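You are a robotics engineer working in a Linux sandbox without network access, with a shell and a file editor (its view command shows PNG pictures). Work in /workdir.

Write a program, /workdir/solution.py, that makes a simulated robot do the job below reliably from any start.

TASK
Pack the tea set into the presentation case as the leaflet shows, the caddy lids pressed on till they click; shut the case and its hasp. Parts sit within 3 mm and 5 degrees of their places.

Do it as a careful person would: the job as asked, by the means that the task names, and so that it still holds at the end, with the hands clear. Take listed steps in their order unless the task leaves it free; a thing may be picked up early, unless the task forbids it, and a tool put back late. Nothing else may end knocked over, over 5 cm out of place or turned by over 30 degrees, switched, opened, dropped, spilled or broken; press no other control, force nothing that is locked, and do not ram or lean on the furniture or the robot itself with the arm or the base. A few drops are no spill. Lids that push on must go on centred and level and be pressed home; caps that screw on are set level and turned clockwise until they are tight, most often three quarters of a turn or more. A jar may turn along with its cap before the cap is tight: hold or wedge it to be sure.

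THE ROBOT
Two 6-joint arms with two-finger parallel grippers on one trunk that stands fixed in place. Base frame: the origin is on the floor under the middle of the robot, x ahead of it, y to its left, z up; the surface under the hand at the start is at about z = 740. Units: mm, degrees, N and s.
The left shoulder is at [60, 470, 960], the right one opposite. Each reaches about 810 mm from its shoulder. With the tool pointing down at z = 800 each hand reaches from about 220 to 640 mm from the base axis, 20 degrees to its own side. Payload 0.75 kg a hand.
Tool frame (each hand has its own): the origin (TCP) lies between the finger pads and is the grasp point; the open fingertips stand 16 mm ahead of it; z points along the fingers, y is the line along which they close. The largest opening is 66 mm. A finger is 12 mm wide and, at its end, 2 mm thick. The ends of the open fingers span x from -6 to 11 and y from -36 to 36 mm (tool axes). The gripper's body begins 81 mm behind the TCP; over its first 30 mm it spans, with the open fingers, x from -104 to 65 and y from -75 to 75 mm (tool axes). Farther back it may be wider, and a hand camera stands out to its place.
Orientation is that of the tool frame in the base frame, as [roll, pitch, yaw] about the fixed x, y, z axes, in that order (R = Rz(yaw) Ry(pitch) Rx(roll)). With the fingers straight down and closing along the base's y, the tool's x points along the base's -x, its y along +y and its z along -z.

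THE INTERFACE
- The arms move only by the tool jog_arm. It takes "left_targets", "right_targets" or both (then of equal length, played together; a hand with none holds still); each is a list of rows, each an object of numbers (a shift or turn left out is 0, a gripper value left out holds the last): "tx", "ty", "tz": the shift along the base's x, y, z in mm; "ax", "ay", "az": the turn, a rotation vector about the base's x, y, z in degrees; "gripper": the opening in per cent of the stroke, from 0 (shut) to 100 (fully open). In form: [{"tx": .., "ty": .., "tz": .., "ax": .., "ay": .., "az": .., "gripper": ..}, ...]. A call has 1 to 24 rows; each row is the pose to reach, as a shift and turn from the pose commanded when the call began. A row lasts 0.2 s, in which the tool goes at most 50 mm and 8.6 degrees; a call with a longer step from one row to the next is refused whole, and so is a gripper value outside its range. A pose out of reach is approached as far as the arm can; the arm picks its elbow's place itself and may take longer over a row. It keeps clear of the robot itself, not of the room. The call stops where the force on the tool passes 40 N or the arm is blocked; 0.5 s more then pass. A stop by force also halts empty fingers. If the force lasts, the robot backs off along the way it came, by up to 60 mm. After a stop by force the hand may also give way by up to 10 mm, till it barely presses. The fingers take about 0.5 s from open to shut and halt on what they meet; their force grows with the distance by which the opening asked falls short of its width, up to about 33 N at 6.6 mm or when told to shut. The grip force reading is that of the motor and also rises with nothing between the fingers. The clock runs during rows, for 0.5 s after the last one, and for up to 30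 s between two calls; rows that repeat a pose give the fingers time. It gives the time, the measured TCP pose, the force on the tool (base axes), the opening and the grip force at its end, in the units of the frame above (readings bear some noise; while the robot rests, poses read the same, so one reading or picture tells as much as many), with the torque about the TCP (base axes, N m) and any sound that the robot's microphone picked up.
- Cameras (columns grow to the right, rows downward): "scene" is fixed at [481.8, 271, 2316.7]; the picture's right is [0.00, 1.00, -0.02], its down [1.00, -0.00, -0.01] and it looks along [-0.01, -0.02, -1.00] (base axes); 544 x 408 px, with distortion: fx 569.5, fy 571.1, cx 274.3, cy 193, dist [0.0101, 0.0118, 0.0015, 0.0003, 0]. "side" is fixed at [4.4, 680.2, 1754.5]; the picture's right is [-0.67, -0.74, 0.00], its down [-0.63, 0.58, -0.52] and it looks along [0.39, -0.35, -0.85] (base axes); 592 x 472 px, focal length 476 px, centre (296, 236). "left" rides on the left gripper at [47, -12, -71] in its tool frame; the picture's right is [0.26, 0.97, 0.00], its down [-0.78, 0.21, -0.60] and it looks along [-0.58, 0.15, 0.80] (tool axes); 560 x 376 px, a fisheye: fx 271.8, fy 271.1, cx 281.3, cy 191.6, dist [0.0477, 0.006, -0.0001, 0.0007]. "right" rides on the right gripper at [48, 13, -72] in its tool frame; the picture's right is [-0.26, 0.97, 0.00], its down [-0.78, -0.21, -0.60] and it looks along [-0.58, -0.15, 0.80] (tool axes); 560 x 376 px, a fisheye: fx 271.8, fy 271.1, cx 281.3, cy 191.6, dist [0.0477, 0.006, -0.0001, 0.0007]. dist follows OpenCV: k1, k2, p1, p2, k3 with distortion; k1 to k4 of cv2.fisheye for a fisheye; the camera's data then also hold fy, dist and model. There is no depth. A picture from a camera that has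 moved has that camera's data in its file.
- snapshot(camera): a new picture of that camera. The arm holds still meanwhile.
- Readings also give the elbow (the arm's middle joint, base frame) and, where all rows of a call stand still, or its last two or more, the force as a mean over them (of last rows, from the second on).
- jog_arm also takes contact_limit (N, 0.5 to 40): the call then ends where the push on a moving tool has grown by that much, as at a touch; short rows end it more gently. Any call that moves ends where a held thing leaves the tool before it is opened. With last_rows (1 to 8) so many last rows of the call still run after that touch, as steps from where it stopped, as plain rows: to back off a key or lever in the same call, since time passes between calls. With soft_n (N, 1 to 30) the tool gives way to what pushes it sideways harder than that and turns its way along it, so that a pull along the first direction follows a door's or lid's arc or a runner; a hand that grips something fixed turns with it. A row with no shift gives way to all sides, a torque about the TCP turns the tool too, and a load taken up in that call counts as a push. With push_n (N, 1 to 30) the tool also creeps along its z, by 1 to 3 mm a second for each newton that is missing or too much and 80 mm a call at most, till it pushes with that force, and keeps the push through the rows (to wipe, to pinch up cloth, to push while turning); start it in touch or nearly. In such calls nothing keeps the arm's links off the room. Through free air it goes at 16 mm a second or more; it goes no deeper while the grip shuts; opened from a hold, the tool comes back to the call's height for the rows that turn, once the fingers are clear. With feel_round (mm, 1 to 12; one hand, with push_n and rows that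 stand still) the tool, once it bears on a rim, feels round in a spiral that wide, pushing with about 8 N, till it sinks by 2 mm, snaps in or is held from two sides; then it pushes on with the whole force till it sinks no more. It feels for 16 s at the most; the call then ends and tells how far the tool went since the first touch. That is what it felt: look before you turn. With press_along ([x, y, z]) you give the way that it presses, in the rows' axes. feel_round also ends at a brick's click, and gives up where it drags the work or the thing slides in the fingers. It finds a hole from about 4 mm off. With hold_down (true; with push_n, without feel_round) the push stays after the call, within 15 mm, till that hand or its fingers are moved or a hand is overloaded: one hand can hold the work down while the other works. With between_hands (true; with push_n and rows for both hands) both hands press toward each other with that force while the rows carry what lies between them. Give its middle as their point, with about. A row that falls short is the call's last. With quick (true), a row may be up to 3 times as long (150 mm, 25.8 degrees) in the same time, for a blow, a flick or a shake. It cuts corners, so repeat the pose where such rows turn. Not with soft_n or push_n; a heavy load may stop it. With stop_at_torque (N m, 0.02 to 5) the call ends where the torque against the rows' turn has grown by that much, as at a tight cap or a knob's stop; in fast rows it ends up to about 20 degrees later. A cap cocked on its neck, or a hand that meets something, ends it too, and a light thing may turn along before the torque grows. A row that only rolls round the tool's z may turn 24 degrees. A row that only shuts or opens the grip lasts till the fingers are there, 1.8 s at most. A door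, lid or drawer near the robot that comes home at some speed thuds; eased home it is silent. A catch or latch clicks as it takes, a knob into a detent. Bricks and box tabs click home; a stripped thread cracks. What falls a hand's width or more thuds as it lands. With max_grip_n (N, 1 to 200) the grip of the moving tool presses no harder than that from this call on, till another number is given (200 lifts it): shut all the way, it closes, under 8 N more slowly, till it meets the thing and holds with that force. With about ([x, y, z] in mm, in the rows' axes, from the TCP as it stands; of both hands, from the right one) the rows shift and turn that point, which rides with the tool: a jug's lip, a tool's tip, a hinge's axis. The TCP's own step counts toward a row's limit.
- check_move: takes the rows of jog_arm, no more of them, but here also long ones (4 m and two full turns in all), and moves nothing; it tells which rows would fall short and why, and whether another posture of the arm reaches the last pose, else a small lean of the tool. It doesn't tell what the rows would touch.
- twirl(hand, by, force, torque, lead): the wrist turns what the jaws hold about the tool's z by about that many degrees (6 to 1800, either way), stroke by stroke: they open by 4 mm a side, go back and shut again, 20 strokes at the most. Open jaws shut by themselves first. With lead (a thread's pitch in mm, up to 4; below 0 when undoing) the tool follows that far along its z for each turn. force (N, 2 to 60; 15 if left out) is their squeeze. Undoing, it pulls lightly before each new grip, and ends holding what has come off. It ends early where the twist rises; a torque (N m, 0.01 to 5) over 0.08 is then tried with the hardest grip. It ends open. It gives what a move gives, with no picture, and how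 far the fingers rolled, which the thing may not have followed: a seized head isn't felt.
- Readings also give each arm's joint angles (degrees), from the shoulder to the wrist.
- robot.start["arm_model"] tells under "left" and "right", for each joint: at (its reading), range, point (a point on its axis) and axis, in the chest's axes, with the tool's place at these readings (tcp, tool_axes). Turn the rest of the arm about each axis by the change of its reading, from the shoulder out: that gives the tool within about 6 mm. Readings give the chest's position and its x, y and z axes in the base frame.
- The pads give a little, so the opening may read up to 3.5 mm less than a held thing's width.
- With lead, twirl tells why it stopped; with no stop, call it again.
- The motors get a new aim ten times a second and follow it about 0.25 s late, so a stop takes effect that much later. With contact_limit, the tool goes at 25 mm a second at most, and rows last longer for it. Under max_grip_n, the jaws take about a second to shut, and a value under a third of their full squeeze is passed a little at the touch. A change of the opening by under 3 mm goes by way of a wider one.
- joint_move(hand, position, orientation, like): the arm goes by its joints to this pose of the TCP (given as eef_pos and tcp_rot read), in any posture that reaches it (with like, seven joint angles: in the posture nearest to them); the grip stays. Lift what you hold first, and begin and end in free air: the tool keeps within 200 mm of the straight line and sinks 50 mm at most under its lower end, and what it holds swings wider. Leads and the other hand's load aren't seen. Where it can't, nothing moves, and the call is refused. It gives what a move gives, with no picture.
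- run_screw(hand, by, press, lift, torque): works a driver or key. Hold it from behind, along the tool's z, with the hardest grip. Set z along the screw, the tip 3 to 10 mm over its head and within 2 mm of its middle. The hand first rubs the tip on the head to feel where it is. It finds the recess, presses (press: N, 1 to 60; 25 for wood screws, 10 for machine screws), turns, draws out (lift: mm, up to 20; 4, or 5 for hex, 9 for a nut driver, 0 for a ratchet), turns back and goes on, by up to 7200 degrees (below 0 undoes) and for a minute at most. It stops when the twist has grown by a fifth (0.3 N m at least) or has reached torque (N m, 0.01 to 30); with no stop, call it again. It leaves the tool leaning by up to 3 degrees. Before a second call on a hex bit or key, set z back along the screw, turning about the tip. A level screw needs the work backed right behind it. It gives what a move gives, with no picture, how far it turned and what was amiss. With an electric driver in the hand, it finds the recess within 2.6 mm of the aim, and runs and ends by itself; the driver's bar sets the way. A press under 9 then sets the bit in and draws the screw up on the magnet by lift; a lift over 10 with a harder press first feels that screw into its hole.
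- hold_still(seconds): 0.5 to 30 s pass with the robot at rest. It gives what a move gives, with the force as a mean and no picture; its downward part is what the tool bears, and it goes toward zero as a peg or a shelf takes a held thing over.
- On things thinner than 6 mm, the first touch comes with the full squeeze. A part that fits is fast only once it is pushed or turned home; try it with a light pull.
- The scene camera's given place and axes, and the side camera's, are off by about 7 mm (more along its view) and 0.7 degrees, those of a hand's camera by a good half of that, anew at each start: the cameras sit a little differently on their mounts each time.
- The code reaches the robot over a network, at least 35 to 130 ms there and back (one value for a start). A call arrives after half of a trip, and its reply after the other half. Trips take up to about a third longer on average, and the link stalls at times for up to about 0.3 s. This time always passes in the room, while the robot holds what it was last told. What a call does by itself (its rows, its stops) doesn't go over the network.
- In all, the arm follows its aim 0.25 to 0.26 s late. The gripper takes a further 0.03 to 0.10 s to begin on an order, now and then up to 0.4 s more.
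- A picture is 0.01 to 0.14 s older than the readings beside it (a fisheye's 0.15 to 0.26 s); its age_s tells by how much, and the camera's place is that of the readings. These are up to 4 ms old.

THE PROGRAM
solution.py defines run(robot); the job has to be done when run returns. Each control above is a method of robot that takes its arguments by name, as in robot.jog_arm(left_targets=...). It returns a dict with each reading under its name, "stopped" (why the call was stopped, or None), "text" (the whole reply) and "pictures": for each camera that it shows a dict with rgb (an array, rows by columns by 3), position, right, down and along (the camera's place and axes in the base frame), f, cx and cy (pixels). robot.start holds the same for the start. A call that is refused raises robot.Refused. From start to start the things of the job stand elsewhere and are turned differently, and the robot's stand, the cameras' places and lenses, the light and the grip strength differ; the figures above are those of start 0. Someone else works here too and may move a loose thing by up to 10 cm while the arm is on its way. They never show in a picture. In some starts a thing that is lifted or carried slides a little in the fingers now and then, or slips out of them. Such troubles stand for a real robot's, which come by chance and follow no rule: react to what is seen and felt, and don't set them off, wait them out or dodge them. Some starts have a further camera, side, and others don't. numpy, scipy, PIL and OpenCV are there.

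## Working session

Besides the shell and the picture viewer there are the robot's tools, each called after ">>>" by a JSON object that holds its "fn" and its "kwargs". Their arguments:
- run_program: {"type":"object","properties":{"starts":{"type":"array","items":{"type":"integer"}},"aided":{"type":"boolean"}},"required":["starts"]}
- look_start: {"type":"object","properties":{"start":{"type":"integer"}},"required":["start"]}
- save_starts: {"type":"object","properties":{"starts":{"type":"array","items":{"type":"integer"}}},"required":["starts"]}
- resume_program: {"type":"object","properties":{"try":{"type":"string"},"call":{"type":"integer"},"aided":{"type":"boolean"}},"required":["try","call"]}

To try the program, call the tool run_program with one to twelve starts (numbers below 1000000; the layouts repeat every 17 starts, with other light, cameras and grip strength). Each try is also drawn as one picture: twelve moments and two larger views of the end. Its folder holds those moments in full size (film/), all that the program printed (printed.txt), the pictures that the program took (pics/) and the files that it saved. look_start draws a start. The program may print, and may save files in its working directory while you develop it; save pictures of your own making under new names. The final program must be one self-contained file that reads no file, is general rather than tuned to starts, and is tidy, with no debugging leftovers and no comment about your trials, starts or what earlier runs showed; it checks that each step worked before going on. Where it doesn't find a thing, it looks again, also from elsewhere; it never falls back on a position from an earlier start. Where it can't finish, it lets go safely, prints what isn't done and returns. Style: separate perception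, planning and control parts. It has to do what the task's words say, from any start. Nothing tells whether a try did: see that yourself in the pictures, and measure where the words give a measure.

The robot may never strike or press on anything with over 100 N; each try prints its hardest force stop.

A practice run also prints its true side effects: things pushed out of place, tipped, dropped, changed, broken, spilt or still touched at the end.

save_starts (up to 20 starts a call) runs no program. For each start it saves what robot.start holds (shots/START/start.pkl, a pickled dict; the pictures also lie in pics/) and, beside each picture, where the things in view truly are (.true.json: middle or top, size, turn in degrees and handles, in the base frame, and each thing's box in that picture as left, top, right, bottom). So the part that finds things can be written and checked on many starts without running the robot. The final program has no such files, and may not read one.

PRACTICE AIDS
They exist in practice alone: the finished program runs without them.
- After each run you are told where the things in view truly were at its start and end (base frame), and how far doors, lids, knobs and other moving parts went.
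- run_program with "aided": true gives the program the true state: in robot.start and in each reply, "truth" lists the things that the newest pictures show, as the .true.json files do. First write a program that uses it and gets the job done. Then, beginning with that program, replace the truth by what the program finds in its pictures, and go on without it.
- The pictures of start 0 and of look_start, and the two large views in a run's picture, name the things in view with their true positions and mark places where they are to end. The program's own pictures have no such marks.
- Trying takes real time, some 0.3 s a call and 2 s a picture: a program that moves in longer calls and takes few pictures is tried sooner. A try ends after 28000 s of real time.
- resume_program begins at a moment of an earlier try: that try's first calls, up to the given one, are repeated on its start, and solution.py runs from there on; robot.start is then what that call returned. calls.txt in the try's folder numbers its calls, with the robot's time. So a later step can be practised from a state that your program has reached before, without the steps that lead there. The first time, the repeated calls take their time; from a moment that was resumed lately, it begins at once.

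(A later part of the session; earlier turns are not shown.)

>>> {"fn": "run_program", "kwargs": {"starts": [110,111,112,113,114,115,116,118,122,125,117,119]}}

```text
start 110: the program ran to its end; ended at 1108 s after 703 calls; force stops 0; side effects: none; picture: runs/052_start110/film.png
truly, at the start (base frame, mm): presentation case middle [482.0, 10.0, 762.0], turned -175.0 degrees; teapot middle [278.0, 377.0, 770.0], turned -99.0 degrees; infuser middle [304.0, 240.0, 764.0], turned -138.0 degrees; teapot lid middle [392.0, 204.0, 757.0], turned -66.0 degrees; pitcher middle [524.0, 514.0, 765.0], turned -174.0 degrees; tea sieve middle [600.0, 273.0, 757.0], turned -17.0 degrees; red caddy middle [397.0, 419.0, 777.0], turned 86.0 degrees; green caddy middle [514.0, 378.0, 777.0], turned 132.0 degrees; bamboo saucer middle [319.0, -221.0, 755.0], turned -170.0 degrees; flowered cup middle [560.0, -418.0, 765.0], turned 81.0 degrees; bamboo saucer middle [341.0, -317.0, 755.0], turned 83.0 degrees; flowered cup middle [569.0, -341.0, 765.0], turned 34.0 degrees; bamboo saucer middle [537.0, -208.0, 755.0], turned 59.0 degrees; flowered cup middle [364.0, -487.0, 757.0], turned 111.0 degrees; bamboo saucer middle [459.0, -369.0, 755.0], turned -15.0 degrees; flowered cup middle [725.0, -252.0, 757.0], turned 93.0 degrees
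truly, at the end (base frame, mm): presentation case middle [475.0, 20.0, 762.0], turned -89.0 degrees; teapot middle [528.0, 112.0, 774.0], turned -89.0 degrees; infuser middle [529.0, 110.0, 785.0], turned 97.0 degrees; teapot lid middle [530.0, 110.0, 808.0], turned -149.0 degrees; pitcher middle [530.0, 9.0, 777.0], turned 96.0 degrees; tea sieve middle [529.0, 9.0, 801.0], turned -46.0 degrees; red caddy middle [532.0, -51.0, 781.0], turned 36.0 degrees; green caddy middle [533.0, -103.0, 781.0], turned -18.0 degrees; bamboo saucer middle [454.0, 56.0, 779.0], turned 30.0 degrees; flowered cup middle [455.0, -15.0, 793.0], turned 126.0 degrees; bamboo saucer middle [453.0, -16.0, 779.0], turned 160.0 degrees; flowered cup middle [454.0, 58.0, 793.0], turned 98.0 degrees; bamboo saucer middle [452.0, 131.0, 779.0], turned 88.0 degrees; flowered cup middle [455.0, -89.0, 793.0], turned 156.0 degrees; bamboo saucer middle [454.0, -90.0, 779.0], turned 15.0 degrees; flowered cup middle [452.0, 132.0, 793.0], turned -176.0 degrees
packing the cup 1: the cup has slipped out of the fingers
The tea set is packed; the case and its hasp are shut.

start 111: the program ran to its end; ended at 897 s after 551 calls; force stops 0; side effects: none; picture: runs/052_start111/film.png
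truly, at the start (base frame, mm): presentation case middle [471.0, -30.0, 762.0], turned -90.0 degrees; teapot middle [570.0, 477.0, 765.0], turned -144.0 degrees; infuser middle [443.0, 200.0, 764.0], turned -156.0 degrees; teapot lid middle [275.0, 170.0, 756.0], turned -84.0 degrees; pitcher middle [359.0, 422.0, 773.0], turned 174.0 degrees; tea sieve middle [445.0, 327.0, 757.0], turned 31.0 degrees; red caddy middle [550.0, 279.0, 777.0], turned -43.0 degrees; green caddy middle [595.0, 372.0, 777.0], turned -44.0 degrees; bamboo saucer middle [299.0, 91.0, 747.0], turned -158.0 degrees; flowered cup middle [391.0, -499.0, 760.0], turned -42.0 degrees; bamboo saucer middle [334.0, -276.0, 755.0], turned 95.0 degrees; flowered cup middle [305.0, -141.0, 757.0], turned 135.0 degrees; bamboo saucer middle [283.0, -349.0, 753.0], turned 85.0 degrees; flowered cup middle [540.0, -321.0, 765.0], turned -151.0 degrees; bamboo saucer middle [383.0, -378.0, 755.0], turned 16.0 degrees; flowered cup middle [491.0, -526.0, 757.0], turned -1.0 degrees
truly, at the end (base frame, mm): presentation case middle [470.0, -29.0, 762.0], turned -90.0 degrees; teapot middle [525.0, 64.0, 774.0], turned -89.0 degrees; infuser middle [526.0, 63.0, 785.0], turned -179.0 degrees; teapot lid middle [526.0, 62.0, 808.0], turned 53.0 degrees; pitcher middle [527.0, -42.0, 777.0], turned -164.0 degrees; tea sieve middle [526.0, -41.0, 801.0], turned -47.0 degrees; red caddy middle [525.0, -101.0, 781.0], turned -75.0 degrees; green caddy middle [525.0, -154.0, 781.0], turned -50.0 degrees; bamboo saucer middle [449.0, 82.0, 779.0], turned -148.0 degrees; flowered cup middle [450.0, -68.0, 793.0], turned 162.0 degrees; bamboo saucer middle [448.0, 8.0, 779.0], turned 50.0 degrees; flowered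 cup middle [449.0, 81.0, 793.0], turned 164.0 degrees; bamboo saucer middle [447.0, -140.0, 779.0], turned 173.0 degrees; flowered cup middle [448.0, 9.0, 793.0], turned -123.0 degrees; bamboo saucer middle [449.0, -66.0, 779.0], turned 32.0 degrees; flowered cup middle [447.0, -140.0, 793.0], turned 41.0 degrees
The tea set is packed; the case and its hasp are shut.

start 112: the program ran to its end; ended at 1066 s after 614 calls; force stops 0; side effects: none; picture: runs/052_start112/film.png
truly, at the start (base frame, mm): presentation case middle [497.0, 68.0, 762.0], turned -92.0 degrees; teapot middle [485.0, 484.0, 773.0], turned -162.0 degrees; infuser middle [426.0, 349.0, 764.0], turned -69.0 degrees; teapot lid middle [269.0, 427.0, 752.0], turned -8.0 degrees; pitcher middle [597.0, 384.0, 773.0], turned 121.0 degrees; tea sieve middle [312.0, 125.0, 749.0], turned -102.0 degrees; red caddy middle [298.0, 246.0, 774.0], turned 39.0 degrees; green caddy middle [285.0, 579.0, 769.0], turned 174.0 degrees; bamboo saucer middle [305.0, -177.0, 755.0], turned -102.0 degrees; flowered cup middle [515.0, -165.0, 765.0], turned -90.0 degrees; bamboo saucer middle [298.0, 22.0, 747.0], turned 101.0 degrees; flowered cup middle [340.0, -438.0, 757.0], turned 87.0 degrees; bamboo saucer middle [445.0, -233.0, 755.0], turned -101.0 degrees; flowered cup middle [652.0, -188.0, 759.0], turned -27.0 degrees; bamboo saucer middle [302.0, -340.0, 755.0], turned -174.0 degrees; flowered cup middle [601.0, -305.0, 765.0], turned 165.0 degrees
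truly, at the end (base frame, mm): presentation case middle [475.0, 74.0, 762.0], turned -89.0 degrees; teapot middle [529.0, 165.0, 774.0], turned -88.0 degrees; infuser middle [530.0, 164.0, 785.0], turned 171.0 degrees; teapot lid middle [530.0, 164.0, 808.0], turned -130.0 degrees; pitcher middle [532.0, 62.0, 777.0], turned 80.0 degrees; tea sieve middle [531.0, 63.0, 801.0], turned 112.0 degrees; red caddy middle [532.0, 0.0, 781.0], turned 52.0 degrees; green caddy middle [533.0, -49.0, 781.0], turned -32.0 degrees; bamboo saucer middle [453.0, 111.0, 779.0], turned -69.0 degrees; bamboo saucer middle [453.0, 184.0, 779.0], turned 127.0 degrees; flowered cup middle [455.0, -37.0, 793.0], turned 59.0 degrees; bamboo saucer middle [454.0, 38.0, 779.0], turned 115.0 degrees; flowered cup middle [453.0, 112.0, 793.0], turned 41.0 degrees; bamboo saucer middle [455.0, -37.0, 779.0], turned 127.0 degrees; flowered cup middle [454.0, 38.0, 793.0], turned -153.0 degrees; bamboo scoop middle [401.0, 72.0, 782.0], turned -89.0 degrees
The tea set is packed; the case and its hasp are shut.

start 113: the program ran to its end; ended at 1190 s after 745 calls; force stops 0; side effects: none; picture: runs/052_start113/film.png
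truly, at the start (base frame, mm): presentation case middle [544.0, 66.0, 762.0], turned 179.0 degrees; teapot middle [320.0, 513.0, 773.0], turned -62.0 degrees; infuser middle [319.0, 351.0, 764.0], turned 148.0 degrees; teapot lid middle [432.0, 573.0, 752.0], turned -130.0 degrees; pitcher middle [525.0, 378.0, 773.0], turned 179.0 degrees; tea sieve middle [289.0, 210.0, 749.0], turned -118.0 degrees; red caddy middle [510.0, 276.0, 777.0], turned 47.0 degrees; green caddy middle [613.0, 419.0, 777.0], turned 165.0 degrees; bamboo saucer middle [311.0, 114.0, 747.0], turned -151.0 degrees; flowered cup middle [392.0, -421.0, 757.0], turned 49.0 degrees; bamboo saucer middle [356.0, -304.0, 755.0], turned 166.0 degrees; flowered cup middle [317.0, -12.0, 757.0], turned 18.0 degrees; bamboo saucer middle [422.0, -117.0, 754.0], turned 125.0 degrees; flowered cup middle [685.0, -256.0, 757.0], turned -168.0 degrees; bamboo saucer middle [532.0, -246.0, 755.0], turned -112.0 degrees; flowered cup middle [500.0, -421.0, 757.0], turned 115.0 degrees
truly, at the end (base frame, mm): presentation case middle [467.0, 67.0, 762.0], turned -93.0 degrees; teapot middle [527.0, 153.0, 774.0], turned -92.0 degrees; infuser middle [526.0, 152.0, 785.0], turned 24.0 degrees; teapot lid middle [526.0, 151.0, 808.0], turned 75.0 degrees; pitcher middle [522.0, 51.0, 777.0], turned 167.0 degrees; tea sieve middle [521.0, 51.0, 801.0], turned -56.0 degrees; red caddy middle [520.0, -10.0, 781.0], turned -90.0 degrees; green caddy middle [519.0, -60.0, 781.0], turned -150.0 degrees; bamboo saucer middle [452.0, 178.0, 779.0], turned -122.0 degrees; flowered cup middle [445.0, 30.0, 793.0], turned 147.0 degrees; bamboo saucer middle [441.0, -45.0, 779.0], turned -149.0 degrees; bamboo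 saucer middle [447.0, 103.0, 779.0], turned -121.0 degrees; flowered cup middle [449.0, 104.0, 793.0], turned -131.0 degrees; bamboo saucer middle [445.0, 30.0, 779.0], turned -90.0 degrees; flowered cup middle [442.0, -45.0, 793.0], turned 163.0 degrees; bamboo scoop middle [394.0, 69.0, 782.0], turned -93.0 degrees
packing the cup 1: the cup has slipped out of the fingers
The tea set is packed; the case and its hasp are shut.

start 114: the program ran to its end; ended at 1304 s after 814 calls; force stops 0; side effects: none; picture: runs/052_start114/film.png
truly, at the start (base frame, mm): presentation case middle [494.0, -33.0, 762.0], turned 4.0 degrees; teapot middle [345.0, 309.0, 773.0], turned 136.0 degrees; infuser middle [658.0, 482.0, 756.0], turned -71.0 degrees; teapot lid middle [522.0, 179.0, 760.0], turned -13.0 degrees; pitcher middle [376.0, 186.0, 773.0], turned 128.0 degrees; tea sieve middle [477.0, 285.0, 757.0], turned -89.0 degrees; red caddy middle [568.0, 380.0, 777.0], turned 111.0 degrees; green caddy middle [399.0, 453.0, 769.0], turned -172.0 degrees; bamboo saucer middle [357.0, -239.0, 755.0], turned 46.0 degrees; flowered cup middle [650.0, -358.0, 765.0], turned 152.0 degrees; bamboo saucer middle [438.0, -368.0, 755.0], turned 78.0 degrees; flowered cup middle [555.0, -250.0, 765.0], turned 137.0 degrees; bamboo saucer middle [464.0, -243.0, 755.0], turned 50.0 degrees; flowered cup middle [580.0, -474.0, 765.0], turned 89.0 degrees; bamboo saucer middle [668.0, -234.0, 755.0], turned -24.0 degrees; flowered cup middle [438.0, -542.0, 757.0], turned 93.0 degrees
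truly, at the end (base frame, mm): presentation case middle [482.0, -36.0, 762.0], turned -91.0 degrees; teapot middle [538.0, 55.0, 774.0], turned -88.0 degrees; infuser middle [539.0, 52.0, 785.0], turned -118.0 degrees; pitcher middle [538.0, -49.0, 777.0], turned 114.0 degrees; tea sieve middle [539.0, -49.0, 801.0], turned -167.0 degrees; red caddy middle [538.0, -110.0, 781.0], turned 119.0 degrees; green caddy middle [537.0, -161.0, 781.0], turned -170.0 degrees; bamboo saucer middle [462.0, 76.0, 779.0], turned -17.0 degrees; flowered cup middle [463.0, 77.0, 793.0], turned -153.0 degrees; bamboo saucer middle [459.0, -146.0, 779.0], turned 102.0 degrees; flowered cup middle [463.0, 2.0, 793.0], turned 161.0 degrees; bamboo saucer middle [461.0, 1.0, 779.0], turned 70.0 degrees; flowered cup middle [460.0, -73.0, 793.0], turned 136.0 degrees; bamboo saucer middle [461.0, -73.0, 779.0], turned -22.0 degrees; flowered cup middle [459.0, -147.0, 793.0], turned 148.0 degrees; bamboo scoop middle [410.0, -34.0, 782.0], turned 89.0 degrees
packing the pitcher: the pitcher is not where it was
packing the scoop: the scoop has slipped out of the fingers
The tea set is packed; the case and its hasp are shut.

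start 115: the program ran to its end; ended at 970 s after 625 calls; force stops 0; side effects: none; picture: runs/052_start115/film.png
truly, at the start (base frame, mm): presentation case middle [471.0, 70.0, 762.0], turned -90.0 degrees; teapot middle [311.0, 467.0, 773.0], turned -153.0 degrees; infuser middle [422.0, 374.0, 764.0], turned -137.0 degrees; teapot lid middle [270.0, 375.0, 752.0], turned 99.0 degrees; pitcher middle [591.0, 316.0, 773.0], turned -70.0 degrees; tea sieve middle [501.0, 313.0, 757.0], turned -9.0 degrees; red caddy middle [312.0, 143.0, 769.0], turned 26.0 degrees; green caddy middle [560.0, 575.0, 769.0], turned 66.0 degrees; bamboo saucer middle [306.0, 62.0, 747.0], turned -72.0 degrees; flowered cup middle [437.0, -179.0, 765.0], turned -13.0 degrees; bamboo saucer middle [294.0, -288.0, 755.0], turned -62.0 degrees; flowered cup middle [357.0, -400.0, 765.0], turned -144.0 degrees; bamboo saucer middle [579.0, -360.0, 755.0], turned 161.0 degrees; flowered cup middle [700.0, -104.0, 757.0], turned -117.0 degrees; bamboo saucer middle [732.0, -213.0, 747.0], turned -118.0 degrees; flowered cup middle [459.0, -262.0, 765.0], turned 46.0 degrees
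truly, at the end (base frame, mm): presentation case middle [459.0, 90.0, 762.0], turned -90.0 degrees; teapot middle [513.0, 181.0, 774.0], turned -90.0 degrees; infuser middle [514.0, 180.0, 785.0], turned 102.0 degrees; teapot lid middle [513.0, 180.0, 808.0], turned -8.0 degrees; pitcher middle [514.0, 78.0, 777.0], turned -22.0 degrees; tea sieve middle [513.0, 79.0, 801.0], turned -170.0 degrees; red caddy middle [514.0, 18.0, 781.0], turned -50.0 degrees; green caddy middle [516.0, -35.0, 781.0], turned -15.0 degrees; bamboo saucer middle [437.0, 201.0, 779.0], turned -76.0 degrees; flowered cup middle [437.0, 201.0, 793.0], turned 26.0 degrees; bamboo saucer middle [437.0, 126.0, 779.0], turned -58.0 degrees; flowered cup middle [438.0, -22.0, 793.0], turned -109.0 degrees; bamboo saucer middle [438.0, -21.0, 779.0], turned -135.0 degrees; flowered cup middle [440.0, 54.0, 793.0], turned -48.0 degrees; bamboo saucer middle [439.0, 53.0, 779.0], turned -108.0 degrees; flowered cup middle [438.0, 126.0, 793.0], turned 123.0 degrees
packing the saucer 3: the saucer is not where it was
The tea set is packed; the case and its hasp are shut.

start 116: the program ran to its end; ended at 1258 s after 762 calls; force stops 0; side effects: none; picture: runs/052_start116/film.png
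truly, at the start (base frame, mm): presentation case middle [486.0, -34.0, 762.0], turned -88.0 degrees; teapot middle [296.0, 421.0, 773.0], turned 49.0 degrees; infuser middle [318.0, 242.0, 764.0], turned -132.0 degrees; teapot lid middle [288.0, 86.0, 752.0], turned -107.0 degrees; pitcher middle [437.0, 485.0, 765.0], turned 157.0 degrees; tea sieve middle [466.0, 205.0, 757.0], turned 143.0 degrees; red caddy middle [549.0, 483.0, 769.0], turned -168.0 degrees; green caddy middle [497.0, 354.0, 777.0], turned 161.0 degrees; bamboo saucer middle [327.0, -331.0, 755.0], turned 77.0 degrees; flowered cup middle [344.0, -515.0, 759.0], turned 157.0 degrees; bamboo saucer middle [298.0, -55.0, 747.0], turned 22.0 degrees; flowered cup middle [651.0, -343.0, 759.0], turned 151.0 degrees; bamboo saucer middle [523.0, -337.0, 755.0], turned 1.0 degrees; flowered cup middle [684.0, -260.0, 757.0], turned 97.0 degrees; bamboo saucer middle [474.0, -493.0, 753.0], turned 175.0 degrees; flowered cup middle [417.0, -346.0, 765.0], turned 160.0 degrees
truly, at the end (base frame, mm): presentation case middle [493.0, -32.0, 762.0], turned -88.0 degrees; teapot middle [546.0, 61.0, 774.0], turned -89.0 degrees; infuser middle [545.0, 61.0, 785.0], turned 173.0 degrees; pitcher middle [551.0, -41.0, 777.0], turned 81.0 degrees; tea sieve middle [550.0, -41.0, 801.0], turned 170.0 degrees; red caddy middle [553.0, -103.0, 781.0], turned 137.0 degrees; green caddy middle [554.0, -155.0, 781.0], turned 159.0 degrees; bamboo saucer middle [472.0, 5.0, 779.0], turned 23.0 degrees; flowered cup middle [475.0, -145.0, 793.0], turned -10.0 degrees; bamboo saucer middle [469.0, 78.0, 779.0], turned 44.0 degrees; flowered cup middle [475.0, -69.0, 793.0], turned 120.0 degrees; bamboo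 saucer middle [474.0, -69.0, 779.0], turned -2.0 degrees; flowered cup middle [470.0, 79.0, 793.0], turned 103.0 degrees; bamboo saucer middle [476.0, -143.0, 779.0], turned -122.0 degrees; flowered cup middle [473.0, 5.0, 793.0], turned -119.0 degrees; bamboo scoop middle [422.0, -32.0, 782.0], turned -88.0 degrees
packing the saucer 2: the saucer is not where it was
packing the cup 3: the cup cannot be reached as it was seen
packing the cup 3: the cup cannot be reached as it was seen
The tea set is packed; the case and its hasp are shut.

start 118: the program ran to its end; ended at 1377 s after 810 calls; force stops 0; side effects: none; picture: runs/052_start118/film.png
truly, at the start (base frame, mm): presentation case middle [651.0, -146.0, 762.0], turned -178.0 degrees; teapot middle [281.0, 314.0, 770.0], turned 99.0 degrees; infuser middle [321.0, -68.0, 756.0], turned -50.0 degrees; teapot lid middle [333.0, 217.0, 760.0], turned 6.0 degrees; pitcher middle [511.0, 318.0, 773.0], turned 63.0 degrees; tea sieve middle [329.0, 63.0, 757.0], turned -134.0 degrees; red caddy middle [481.0, 123.0, 777.0], turned 23.0 degrees; green caddy middle [621.0, 17.0, 769.0], turned -68.0 degrees; bamboo saucer middle [325.0, -162.0, 747.0], turned 98.0 degrees; flowered cup middle [548.0, -425.0, 765.0], turned -10.0 degrees; bamboo saucer middle [409.0, -631.0, 751.0], turned 66.0 degrees; flowered cup middle [781.0, -419.0, 757.0], turned -21.0 degrees; bamboo saucer middle [282.0, -528.0, 755.0], turned -49.0 degrees; flowered cup middle [296.0, -341.0, 765.0], turned -86.0 degrees; bamboo saucer middle [408.0, -513.0, 755.0], turned 172.0 degrees; flowered cup middle [529.0, -569.0, 765.0], turned 128.0 degrees
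truly, at the end (base frame, mm): presentation case middle [481.0, -145.0, 762.0], turned -92.0 degrees; infuser middle [541.0, -59.0, 785.0], turned -36.0 degrees; teapot lid middle [540.0, -59.0, 808.0], turned -12.0 degrees; pitcher middle [537.0, -161.0, 777.0], turned 19.0 degrees; tea sieve middle [536.0, -161.0, 801.0], turned -130.0 degrees; green caddy middle [534.0, -273.0, 781.0], turned 14.0 degrees; bamboo saucer middle [465.0, -34.0, 779.0], turned 105.0 degrees; flowered cup middle [461.0, -109.0, 793.0], turned 29.0 degrees; bamboo saucer middle [457.0, -256.0, 779.0], turned 142.0 degrees; bamboo saucer middle [459.0, -182.0, 779.0], turned 0.0 degrees; flowered cup middle [465.0, -33.0, 793.0], turned -132.0 degrees; bamboo saucer middle [462.0, -109.0, 779.0], turned -138.0 degrees; flowered cup middle [458.0, -184.0, 793.0], turned 178.0 degrees; bamboo scoop middle [410.0, -142.0, 782.0], turned 88.0 degrees; red caddy lid middle [536.0, -220.0, 805.0], turned -93.0 degrees; green caddy lid middle [534.0, -273.0, 805.0], turned -107.0 degrees
packing the pitcher: the pitcher has slipped out of the fingers
packing the cup 1: the cup is not between the fingers
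packing the cup 4: the cup cannot be taken as it lies
The tea set is packed; the case and its hasp are shut.

start 122: the program ran to its end; ended at 1088 s after 652 calls; force stops 0; side effects: none; picture: runs/052_start122/film.png
truly, at the start (base frame, mm): presentation case middle [520.0, 20.0, 762.0], turned -90.0 degrees; teapot middle [356.0, 286.0, 773.0], turned -147.0 degrees; infuser middle [598.0, 255.0, 764.0], turned 56.0 degrees; teapot lid middle [506.0, 322.0, 760.0], turned -47.0 degrees; pitcher middle [406.0, 383.0, 773.0], turned 7.0 degrees; tea sieve middle [598.0, 533.0, 749.0], turned 171.0 degrees; red caddy middle [586.0, 393.0, 777.0], turned 163.0 degrees; green caddy middle [318.0, 392.0, 769.0], turned 156.0 degrees; bamboo saucer middle [512.0, -291.0, 755.0], turned -178.0 degrees; flowered cup middle [349.0, -109.0, 757.0], turned 157.0 degrees; bamboo saucer middle [379.0, -334.0, 755.0], turned 75.0 degrees; flowered cup middle [765.0, -260.0, 757.0], turned 16.0 degrees; bamboo saucer middle [527.0, -199.0, 755.0], turned -45.0 degrees; flowered cup middle [312.0, -239.0, 759.0], turned -35.0 degrees; bamboo saucer middle [638.0, -409.0, 755.0], turned 30.0 degrees; flowered cup middle [536.0, -456.0, 759.0], turned 0.0 degrees
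truly, at the end (base frame, mm): presentation case middle [468.0, 17.0, 762.0], turned -89.0 degrees; teapot middle [523.0, 108.0, 774.0], turned -89.0 degrees; infuser middle [523.0, 106.0, 785.0], turned 151.0 degrees; teapot lid middle [523.0, 106.0, 808.0], turned 171.0 degrees; pitcher middle [522.0, 7.0, 777.0], turned 36.0 degrees; tea sieve middle [522.0, 6.0, 801.0], turned 128.0 degrees; red caddy middle [524.0, -54.0, 781.0], turned 138.0 degrees; green caddy middle [525.0, -107.0, 781.0], turned -153.0 degrees; bamboo saucer middle [447.0, 55.0, 779.0], turned -169.0 degrees; flowered cup middle [444.0, 128.0, 793.0], turned 150.0 degrees; bamboo saucer middle [447.0, -18.0, 779.0], turned 66.0 degrees; bamboo saucer middle [446.0, 128.0, 779.0], turned -108.0 degrees; flowered cup middle [446.0, 55.0, 793.0], turned -173.0 degrees; bamboo saucer middle [447.0, -93.0, 779.0], turned 59.0 degrees; flowered cup middle [447.0, -17.0, 793.0], turned -147.0 degrees; bamboo scoop middle [395.0, 17.0, 782.0], turned 90.0 degrees
packing the cup 4: the cup cannot be taken as it lies
The tea set is packed; the case and its hasp are shut.

start 125: the program ran to its end; ended at 1490 s after 878 calls; force stops 0; side effects: none; picture: runs/052_start125/film.png
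truly, at the start (base frame, mm): presentation case middle [566.0, 143.0, 762.0], turned 175.0 degrees; teapot middle [445.0, 588.0, 773.0], turned -163.0 degrees; infuser middle [428.0, 456.0, 764.0], turned -47.0 degrees; teapot lid middle [516.0, 371.0, 760.0], turned 2.0 degrees; pitcher middle [616.0, 382.0, 773.0], turned 14.0 degrees; tea sieve middle [351.0, 479.0, 757.0], turned -91.0 degrees; red caddy middle [447.0, 386.0, 777.0], turned 16.0 degrees; green caddy middle [617.0, 454.0, 777.0], turned -100.0 degrees; bamboo saucer middle [369.0, -102.0, 755.0], turned -6.0 degrees; flowered cup middle [487.0, -137.0, 765.0], turned 10.0 degrees; bamboo saucer middle [360.0, -188.0, 755.0], turned 152.0 degrees; flowered cup middle [374.0, -283.0, 765.0], turned -149.0 degrees; bamboo saucer middle [592.0, -314.0, 755.0], turned 75.0 degrees; flowered cup middle [603.0, -112.0, 765.0], turned 145.0 degrees; bamboo saucer middle [546.0, -230.0, 755.0], turned 107.0 degrees; flowered cup middle [722.0, -200.0, 757.0], turned 136.0 degrees
truly, at the end (base frame, mm): presentation case middle [475.0, 136.0, 762.0], turned -88.0 degrees; teapot middle [526.0, 228.0, 774.0], turned -88.0 degrees; infuser middle [527.0, 227.0, 785.0], turned 167.0 degrees; teapot lid middle [528.0, 228.0, 808.0], turned -130.0 degrees; pitcher middle [531.0, 127.0, 777.0], turned 142.0 degrees; tea sieve middle [531.0, 127.0, 801.0], turned 125.0 degrees; red caddy middle [535.0, 65.0, 781.0], turned -40.0 degrees; green caddy middle [536.0, 14.0, 781.0], turned -171.0 degrees; bamboo saucer middle [449.0, 245.0, 779.0], turned -167.0 degrees; flowered cup middle [449.0, 245.0, 793.0], turned 80.0 degrees; bamboo saucer middle [451.0, 173.0, 779.0], turned 114.0 degrees; flowered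 cup middle [450.0, 172.0, 793.0], turned -109.0 degrees; bamboo saucer middle [458.0, 24.0, 779.0], turned 112.0 degrees; flowered cup middle [454.0, 99.0, 793.0], turned 46.0 degrees; bamboo saucer middle [454.0, 98.0, 779.0], turned 4.0 degrees; flowered cup middle [454.0, 99.0, 810.0], turned 166.0 degrees
turning the case toward the robot: the case is not where it was
packing the cup 2: the cup has slipped out of the fingers
packing the cup 3: the cup is not seen where it was set down
packing the cup 3: the cup is not found
packing the cup 3: the cup is not found
packing the cup 3: the cup is not found
packing the cup 3: the cup cannot be taken as it lies
packing the cup 3: the cup is not found
Giving up: packing the cup 3 has failed.
Not done: the cup 3 is not packed; the cup 4 is not packed; the scoop is not packed; the lid is not shut; the hasp is not shut.

start 117: the program ran to its end; ended at 1091 s after 622 calls; force stops 0; side effects: none; picture: runs/052_start117/film.png
truly, at the start (base frame, mm): presentation case middle [622.0, 218.0, 762.0], turned -19.0 degrees; teapot middle [350.0, 570.0, 773.0], turned 34.0 degrees; infuser middle [476.0, 545.0, 764.0], turned 95.0 degrees; teapot lid middle [635.0, 439.0, 760.0], turned -101.0 degrees; pitcher middle [386.0, 372.0, 765.0], turned -11.0 degrees; tea sieve middle [648.0, 720.0, 749.0], turned -121.0 degrees; red caddy middle [569.0, 496.0, 777.0], turned -156.0 degrees; green caddy middle [495.0, 466.0, 777.0], turned 64.0 degrees; bamboo saucer middle [374.0, 241.0, 747.0], turned 64.0 degrees; flowered cup middle [660.0, -52.0, 765.0], turned -87.0 degrees; bamboo saucer middle [671.0, -163.0, 755.0], turned 129.0 degrees; flowered cup middle [323.0, -19.0, 757.0], turned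 -164.0 degrees; bamboo saucer middle [420.0, 0.0, 755.0], turned -159.0 degrees; flowered cup middle [554.0, -250.0, 757.0], turned 93.0 degrees; bamboo saucer middle [373.0, 108.0, 747.0], turned 7.0 degrees; flowered cup middle [379.0, -184.0, 765.0], turned -166.0 degrees
truly, at the end (base frame, mm): presentation case middle [478.0, 225.0, 762.0], turned -88.0 degrees; teapot middle [530.0, 318.0, 774.0], turned -87.0 degrees; infuser middle [530.0, 316.0, 785.0], turned -58.0 degrees; teapot lid middle [530.0, 316.0, 808.0], turned 60.0 degrees; pitcher middle [533.0, 214.0, 777.0], turned -77.0 degrees; tea sieve middle [532.0, 215.0, 801.0], turned 180.0 degrees; red caddy middle [536.0, 153.0, 781.0], turned 128.0 degrees; green caddy middle [539.0, 102.0, 781.0], turned -1.0 degrees; bamboo saucer middle [461.0, 113.0, 779.0], turned 63.0 degrees; flowered cup middle [454.0, 261.0, 793.0], turned -85.0 degrees; bamboo saucer middle [459.0, 188.0, 779.0], turned -147.0 degrees; flowered cup middle [452.0, 336.0, 793.0], turned -120.0 degrees; bamboo saucer middle [455.0, 261.0, 779.0], turned 81.0 degrees; flowered cup middle [461.0, 114.0, 793.0], turned 132.0 degrees; flowered cup middle [459.0, 188.0, 793.0], turned -68.0 degrees; bamboo scoop middle [404.0, 223.0, 782.0], turned -88.0 degrees
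The tea set is packed; the case and its hasp are shut.

start 119: the program ran to its end; ended at 1444 s after 876 calls; force stops 0; side effects: none; picture: runs/052_start119/film.png
truly, at the start (base frame, mm): presentation case middle [495.0, 180.0, 762.0], turned -9.0 degrees; teapot middle [343.0, 543.0, 773.0], turned -90.0 degrees; infuser middle [256.0, 389.0, 757.0], turned 88.0 degrees; teapot lid middle [622.0, 674.0, 752.0], turned -16.0 degrees; pitcher middle [424.0, 557.0, 773.0], turned -70.0 degrees; tea sieve middle [494.0, 405.0, 757.0], turned 65.0 degrees; red caddy middle [580.0, 601.0, 777.0], turned -177.0 degrees; green caddy middle [595.0, 396.0, 777.0], turned -166.0 degrees; bamboo saucer middle [328.0, -13.0, 754.0], turned -47.0 degrees; flowered cup middle [619.0, 2.0, 757.0], turned 177.0 degrees; bamboo saucer middle [395.0, -332.0, 747.0], turned -3.0 degrees; flowered cup middle [570.0, -162.0, 765.0], turned -88.0 degrees; bamboo saucer middle [430.0, -61.0, 755.0], turned -90.0 degrees; flowered cup middle [401.0, -224.0, 765.0], turned -98.0 degrees; bamboo saucer middle [381.0, -142.0, 755.0], turned -2.0 degrees; flowered cup middle [684.0, -176.0, 757.0], turned -161.0 degrees
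truly, at the end (base frame, mm): presentation case middle [472.0, 173.0, 762.0], turned -89.0 degrees; teapot middle [526.0, 265.0, 774.0], turned -90.0 degrees; infuser middle [526.0, 262.0, 785.0], turned -38.0 degrees; teapot lid middle [527.0, 262.0, 808.0], turned 22.0 degrees; pitcher middle [528.0, 161.0, 777.0], turned -162.0 degrees; tea sieve middle [528.0, 162.0, 801.0], turned -141.0 degrees; red caddy middle [530.0, 100.0, 781.0], turned 83.0 degrees; green caddy middle [530.0, 47.0, 781.0], turned 35.0 degrees; bamboo saucer middle [449.0, 282.0, 779.0], turned -58.0 degrees; bamboo saucer middle [451.0, 60.0, 783.0], turned -135.0 degrees; flowered cup middle [449.0, 282.0, 793.0], turned -23.0 degrees; bamboo saucer middle [450.0, 209.0, 779.0], turned 103.0 degrees; flowered cup middle [451.0, 136.0, 793.0], turned -55.0 degrees; bamboo saucer middle [451.0, 137.0, 779.0], turned -49.0 degrees; flowered cup middle [451.0, 62.0, 797.0], turned -116.0 degrees; bamboo scoop middle [398.0, 173.0, 782.0], turned -89.0 degrees
turning the case toward the robot: the left arm finds no free way
turning the case toward the robot: the green caddy is not seen where it was set down
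packing the saucer 1: the saucer is not where it was
The tea set is packed; the case and its hasp are shut.
```

```bash
cd /workdir && ls runs/052_start119 runs/052_start119/film && cat runs/052_start119/printed.txt && tail -3 runs/052_start119/calls.txt && ls exp
```

```text
runs/052_start119:
calls.txt
film
film.png
pics
printed.txt
solution.py

runs/052_start119/film:
00_0s.png
01_47s.png
02_95s.png
03_154s.png
04_239s.png
05_377s.png
06_521s.png
07_684s.png
08_849s.png
09_1046s.png
10_1225s.png
11_1444s.png
turning the case toward the robot: the left arm finds no free way
turning the case toward the robot: the green caddy is not seen where it was set down
packing the saucer 1: the saucer is not where it was
The tea set is packed; the case and its hasp are shut.
874 1439.8 s jog_arm
875 1439.9 s snapshot
876 1443.5 s jog_arm
ab.py
bias.py
cal0.py
cal1.py
cal_004_start10.pkl
cal_004_start13.pkl
cal_004_start14.pkl
cal_004_start3.pkl
cal_004_start4.pkl
cal_004_start9.pkl
cal_005_start0.pkl
cal_005_start16.pkl
cal_005_start4.pkl
cal_005_start5.pkl
cal_005_start7.pkl
cal_005_start8.pkl
casefit0.py
ck.py
cl.py
col0.py
col1.py
col2.py
col3.py
cs.py
dbg.py
e1.py
e10.py
e11.py
e12.py
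e13.py
e14.py
e15.py
e16.py
e17.py
e2.py
e20.py
e21.py
e3.py
e4.py
e5.py
e6.py
e7.py
e8.py
e9.py
el.py
fing0.py
fing1.py
fl.py
fl_021_start14.pkl
fl_021_start6.pkl
fl_021_start9.pkl
fp.py
gs.py
ih.py
il.py
joint0.py
joint1.py
joint2.py
joint3.py
joint4.py
js.py
jt.py
kf.py
kin0.py
lag.py
lag2.py
lag3.py
lag4.py
lint.py
lp.py
ls.py
lv.py
mflip.py
mk.py
mock.py
mount0.py
mv.py
nv.py
oh.py
parts0.pkl
parts1.pkl
parts10.pkl
parts11.pkl
parts12.pkl
parts13.pkl
parts14.pkl
parts15.pkl
parts16.pkl
parts2.pkl
parts3.pkl
parts4.pkl
parts5.pkl
parts6.pkl
parts7.pkl
parts8.pkl
parts9.pkl
pic.py
prof0.py
q.py
raw.py
rec.py
replay.py
rp.py
sc0.py
sc1.py
sc2.py
sc3.py
sc4.py
sc5.py
seats.pkl
simple.py
sl.py
sl2.py
smoke.py
sp.py
sp2.py
sp3.py
sp4.py
sp5.py
sr.py
starts.py
sv0.pkl
sv1.pkl
sv10.pkl
sv11.pkl
sv12.pkl
sv13.pkl
sv14.pkl
sv15.pkl
sv16.pkl
sv2.pkl
sv3.pkl
sv4.pkl
sv5.pkl
sv6.pkl
sv7.pkl
sv8.pkl
sv9.pkl
t.py
t1.py
t10.py
t11.py
t12.py
t2.py
t3.py
t4.py
t5.py
t6.py
t7.py
t8.py
t9.py
to.py
tp0.py
tr.py
tri.py
tri2.py
ty.py
v1.py
v2.py
v3.py
wrap.py
```

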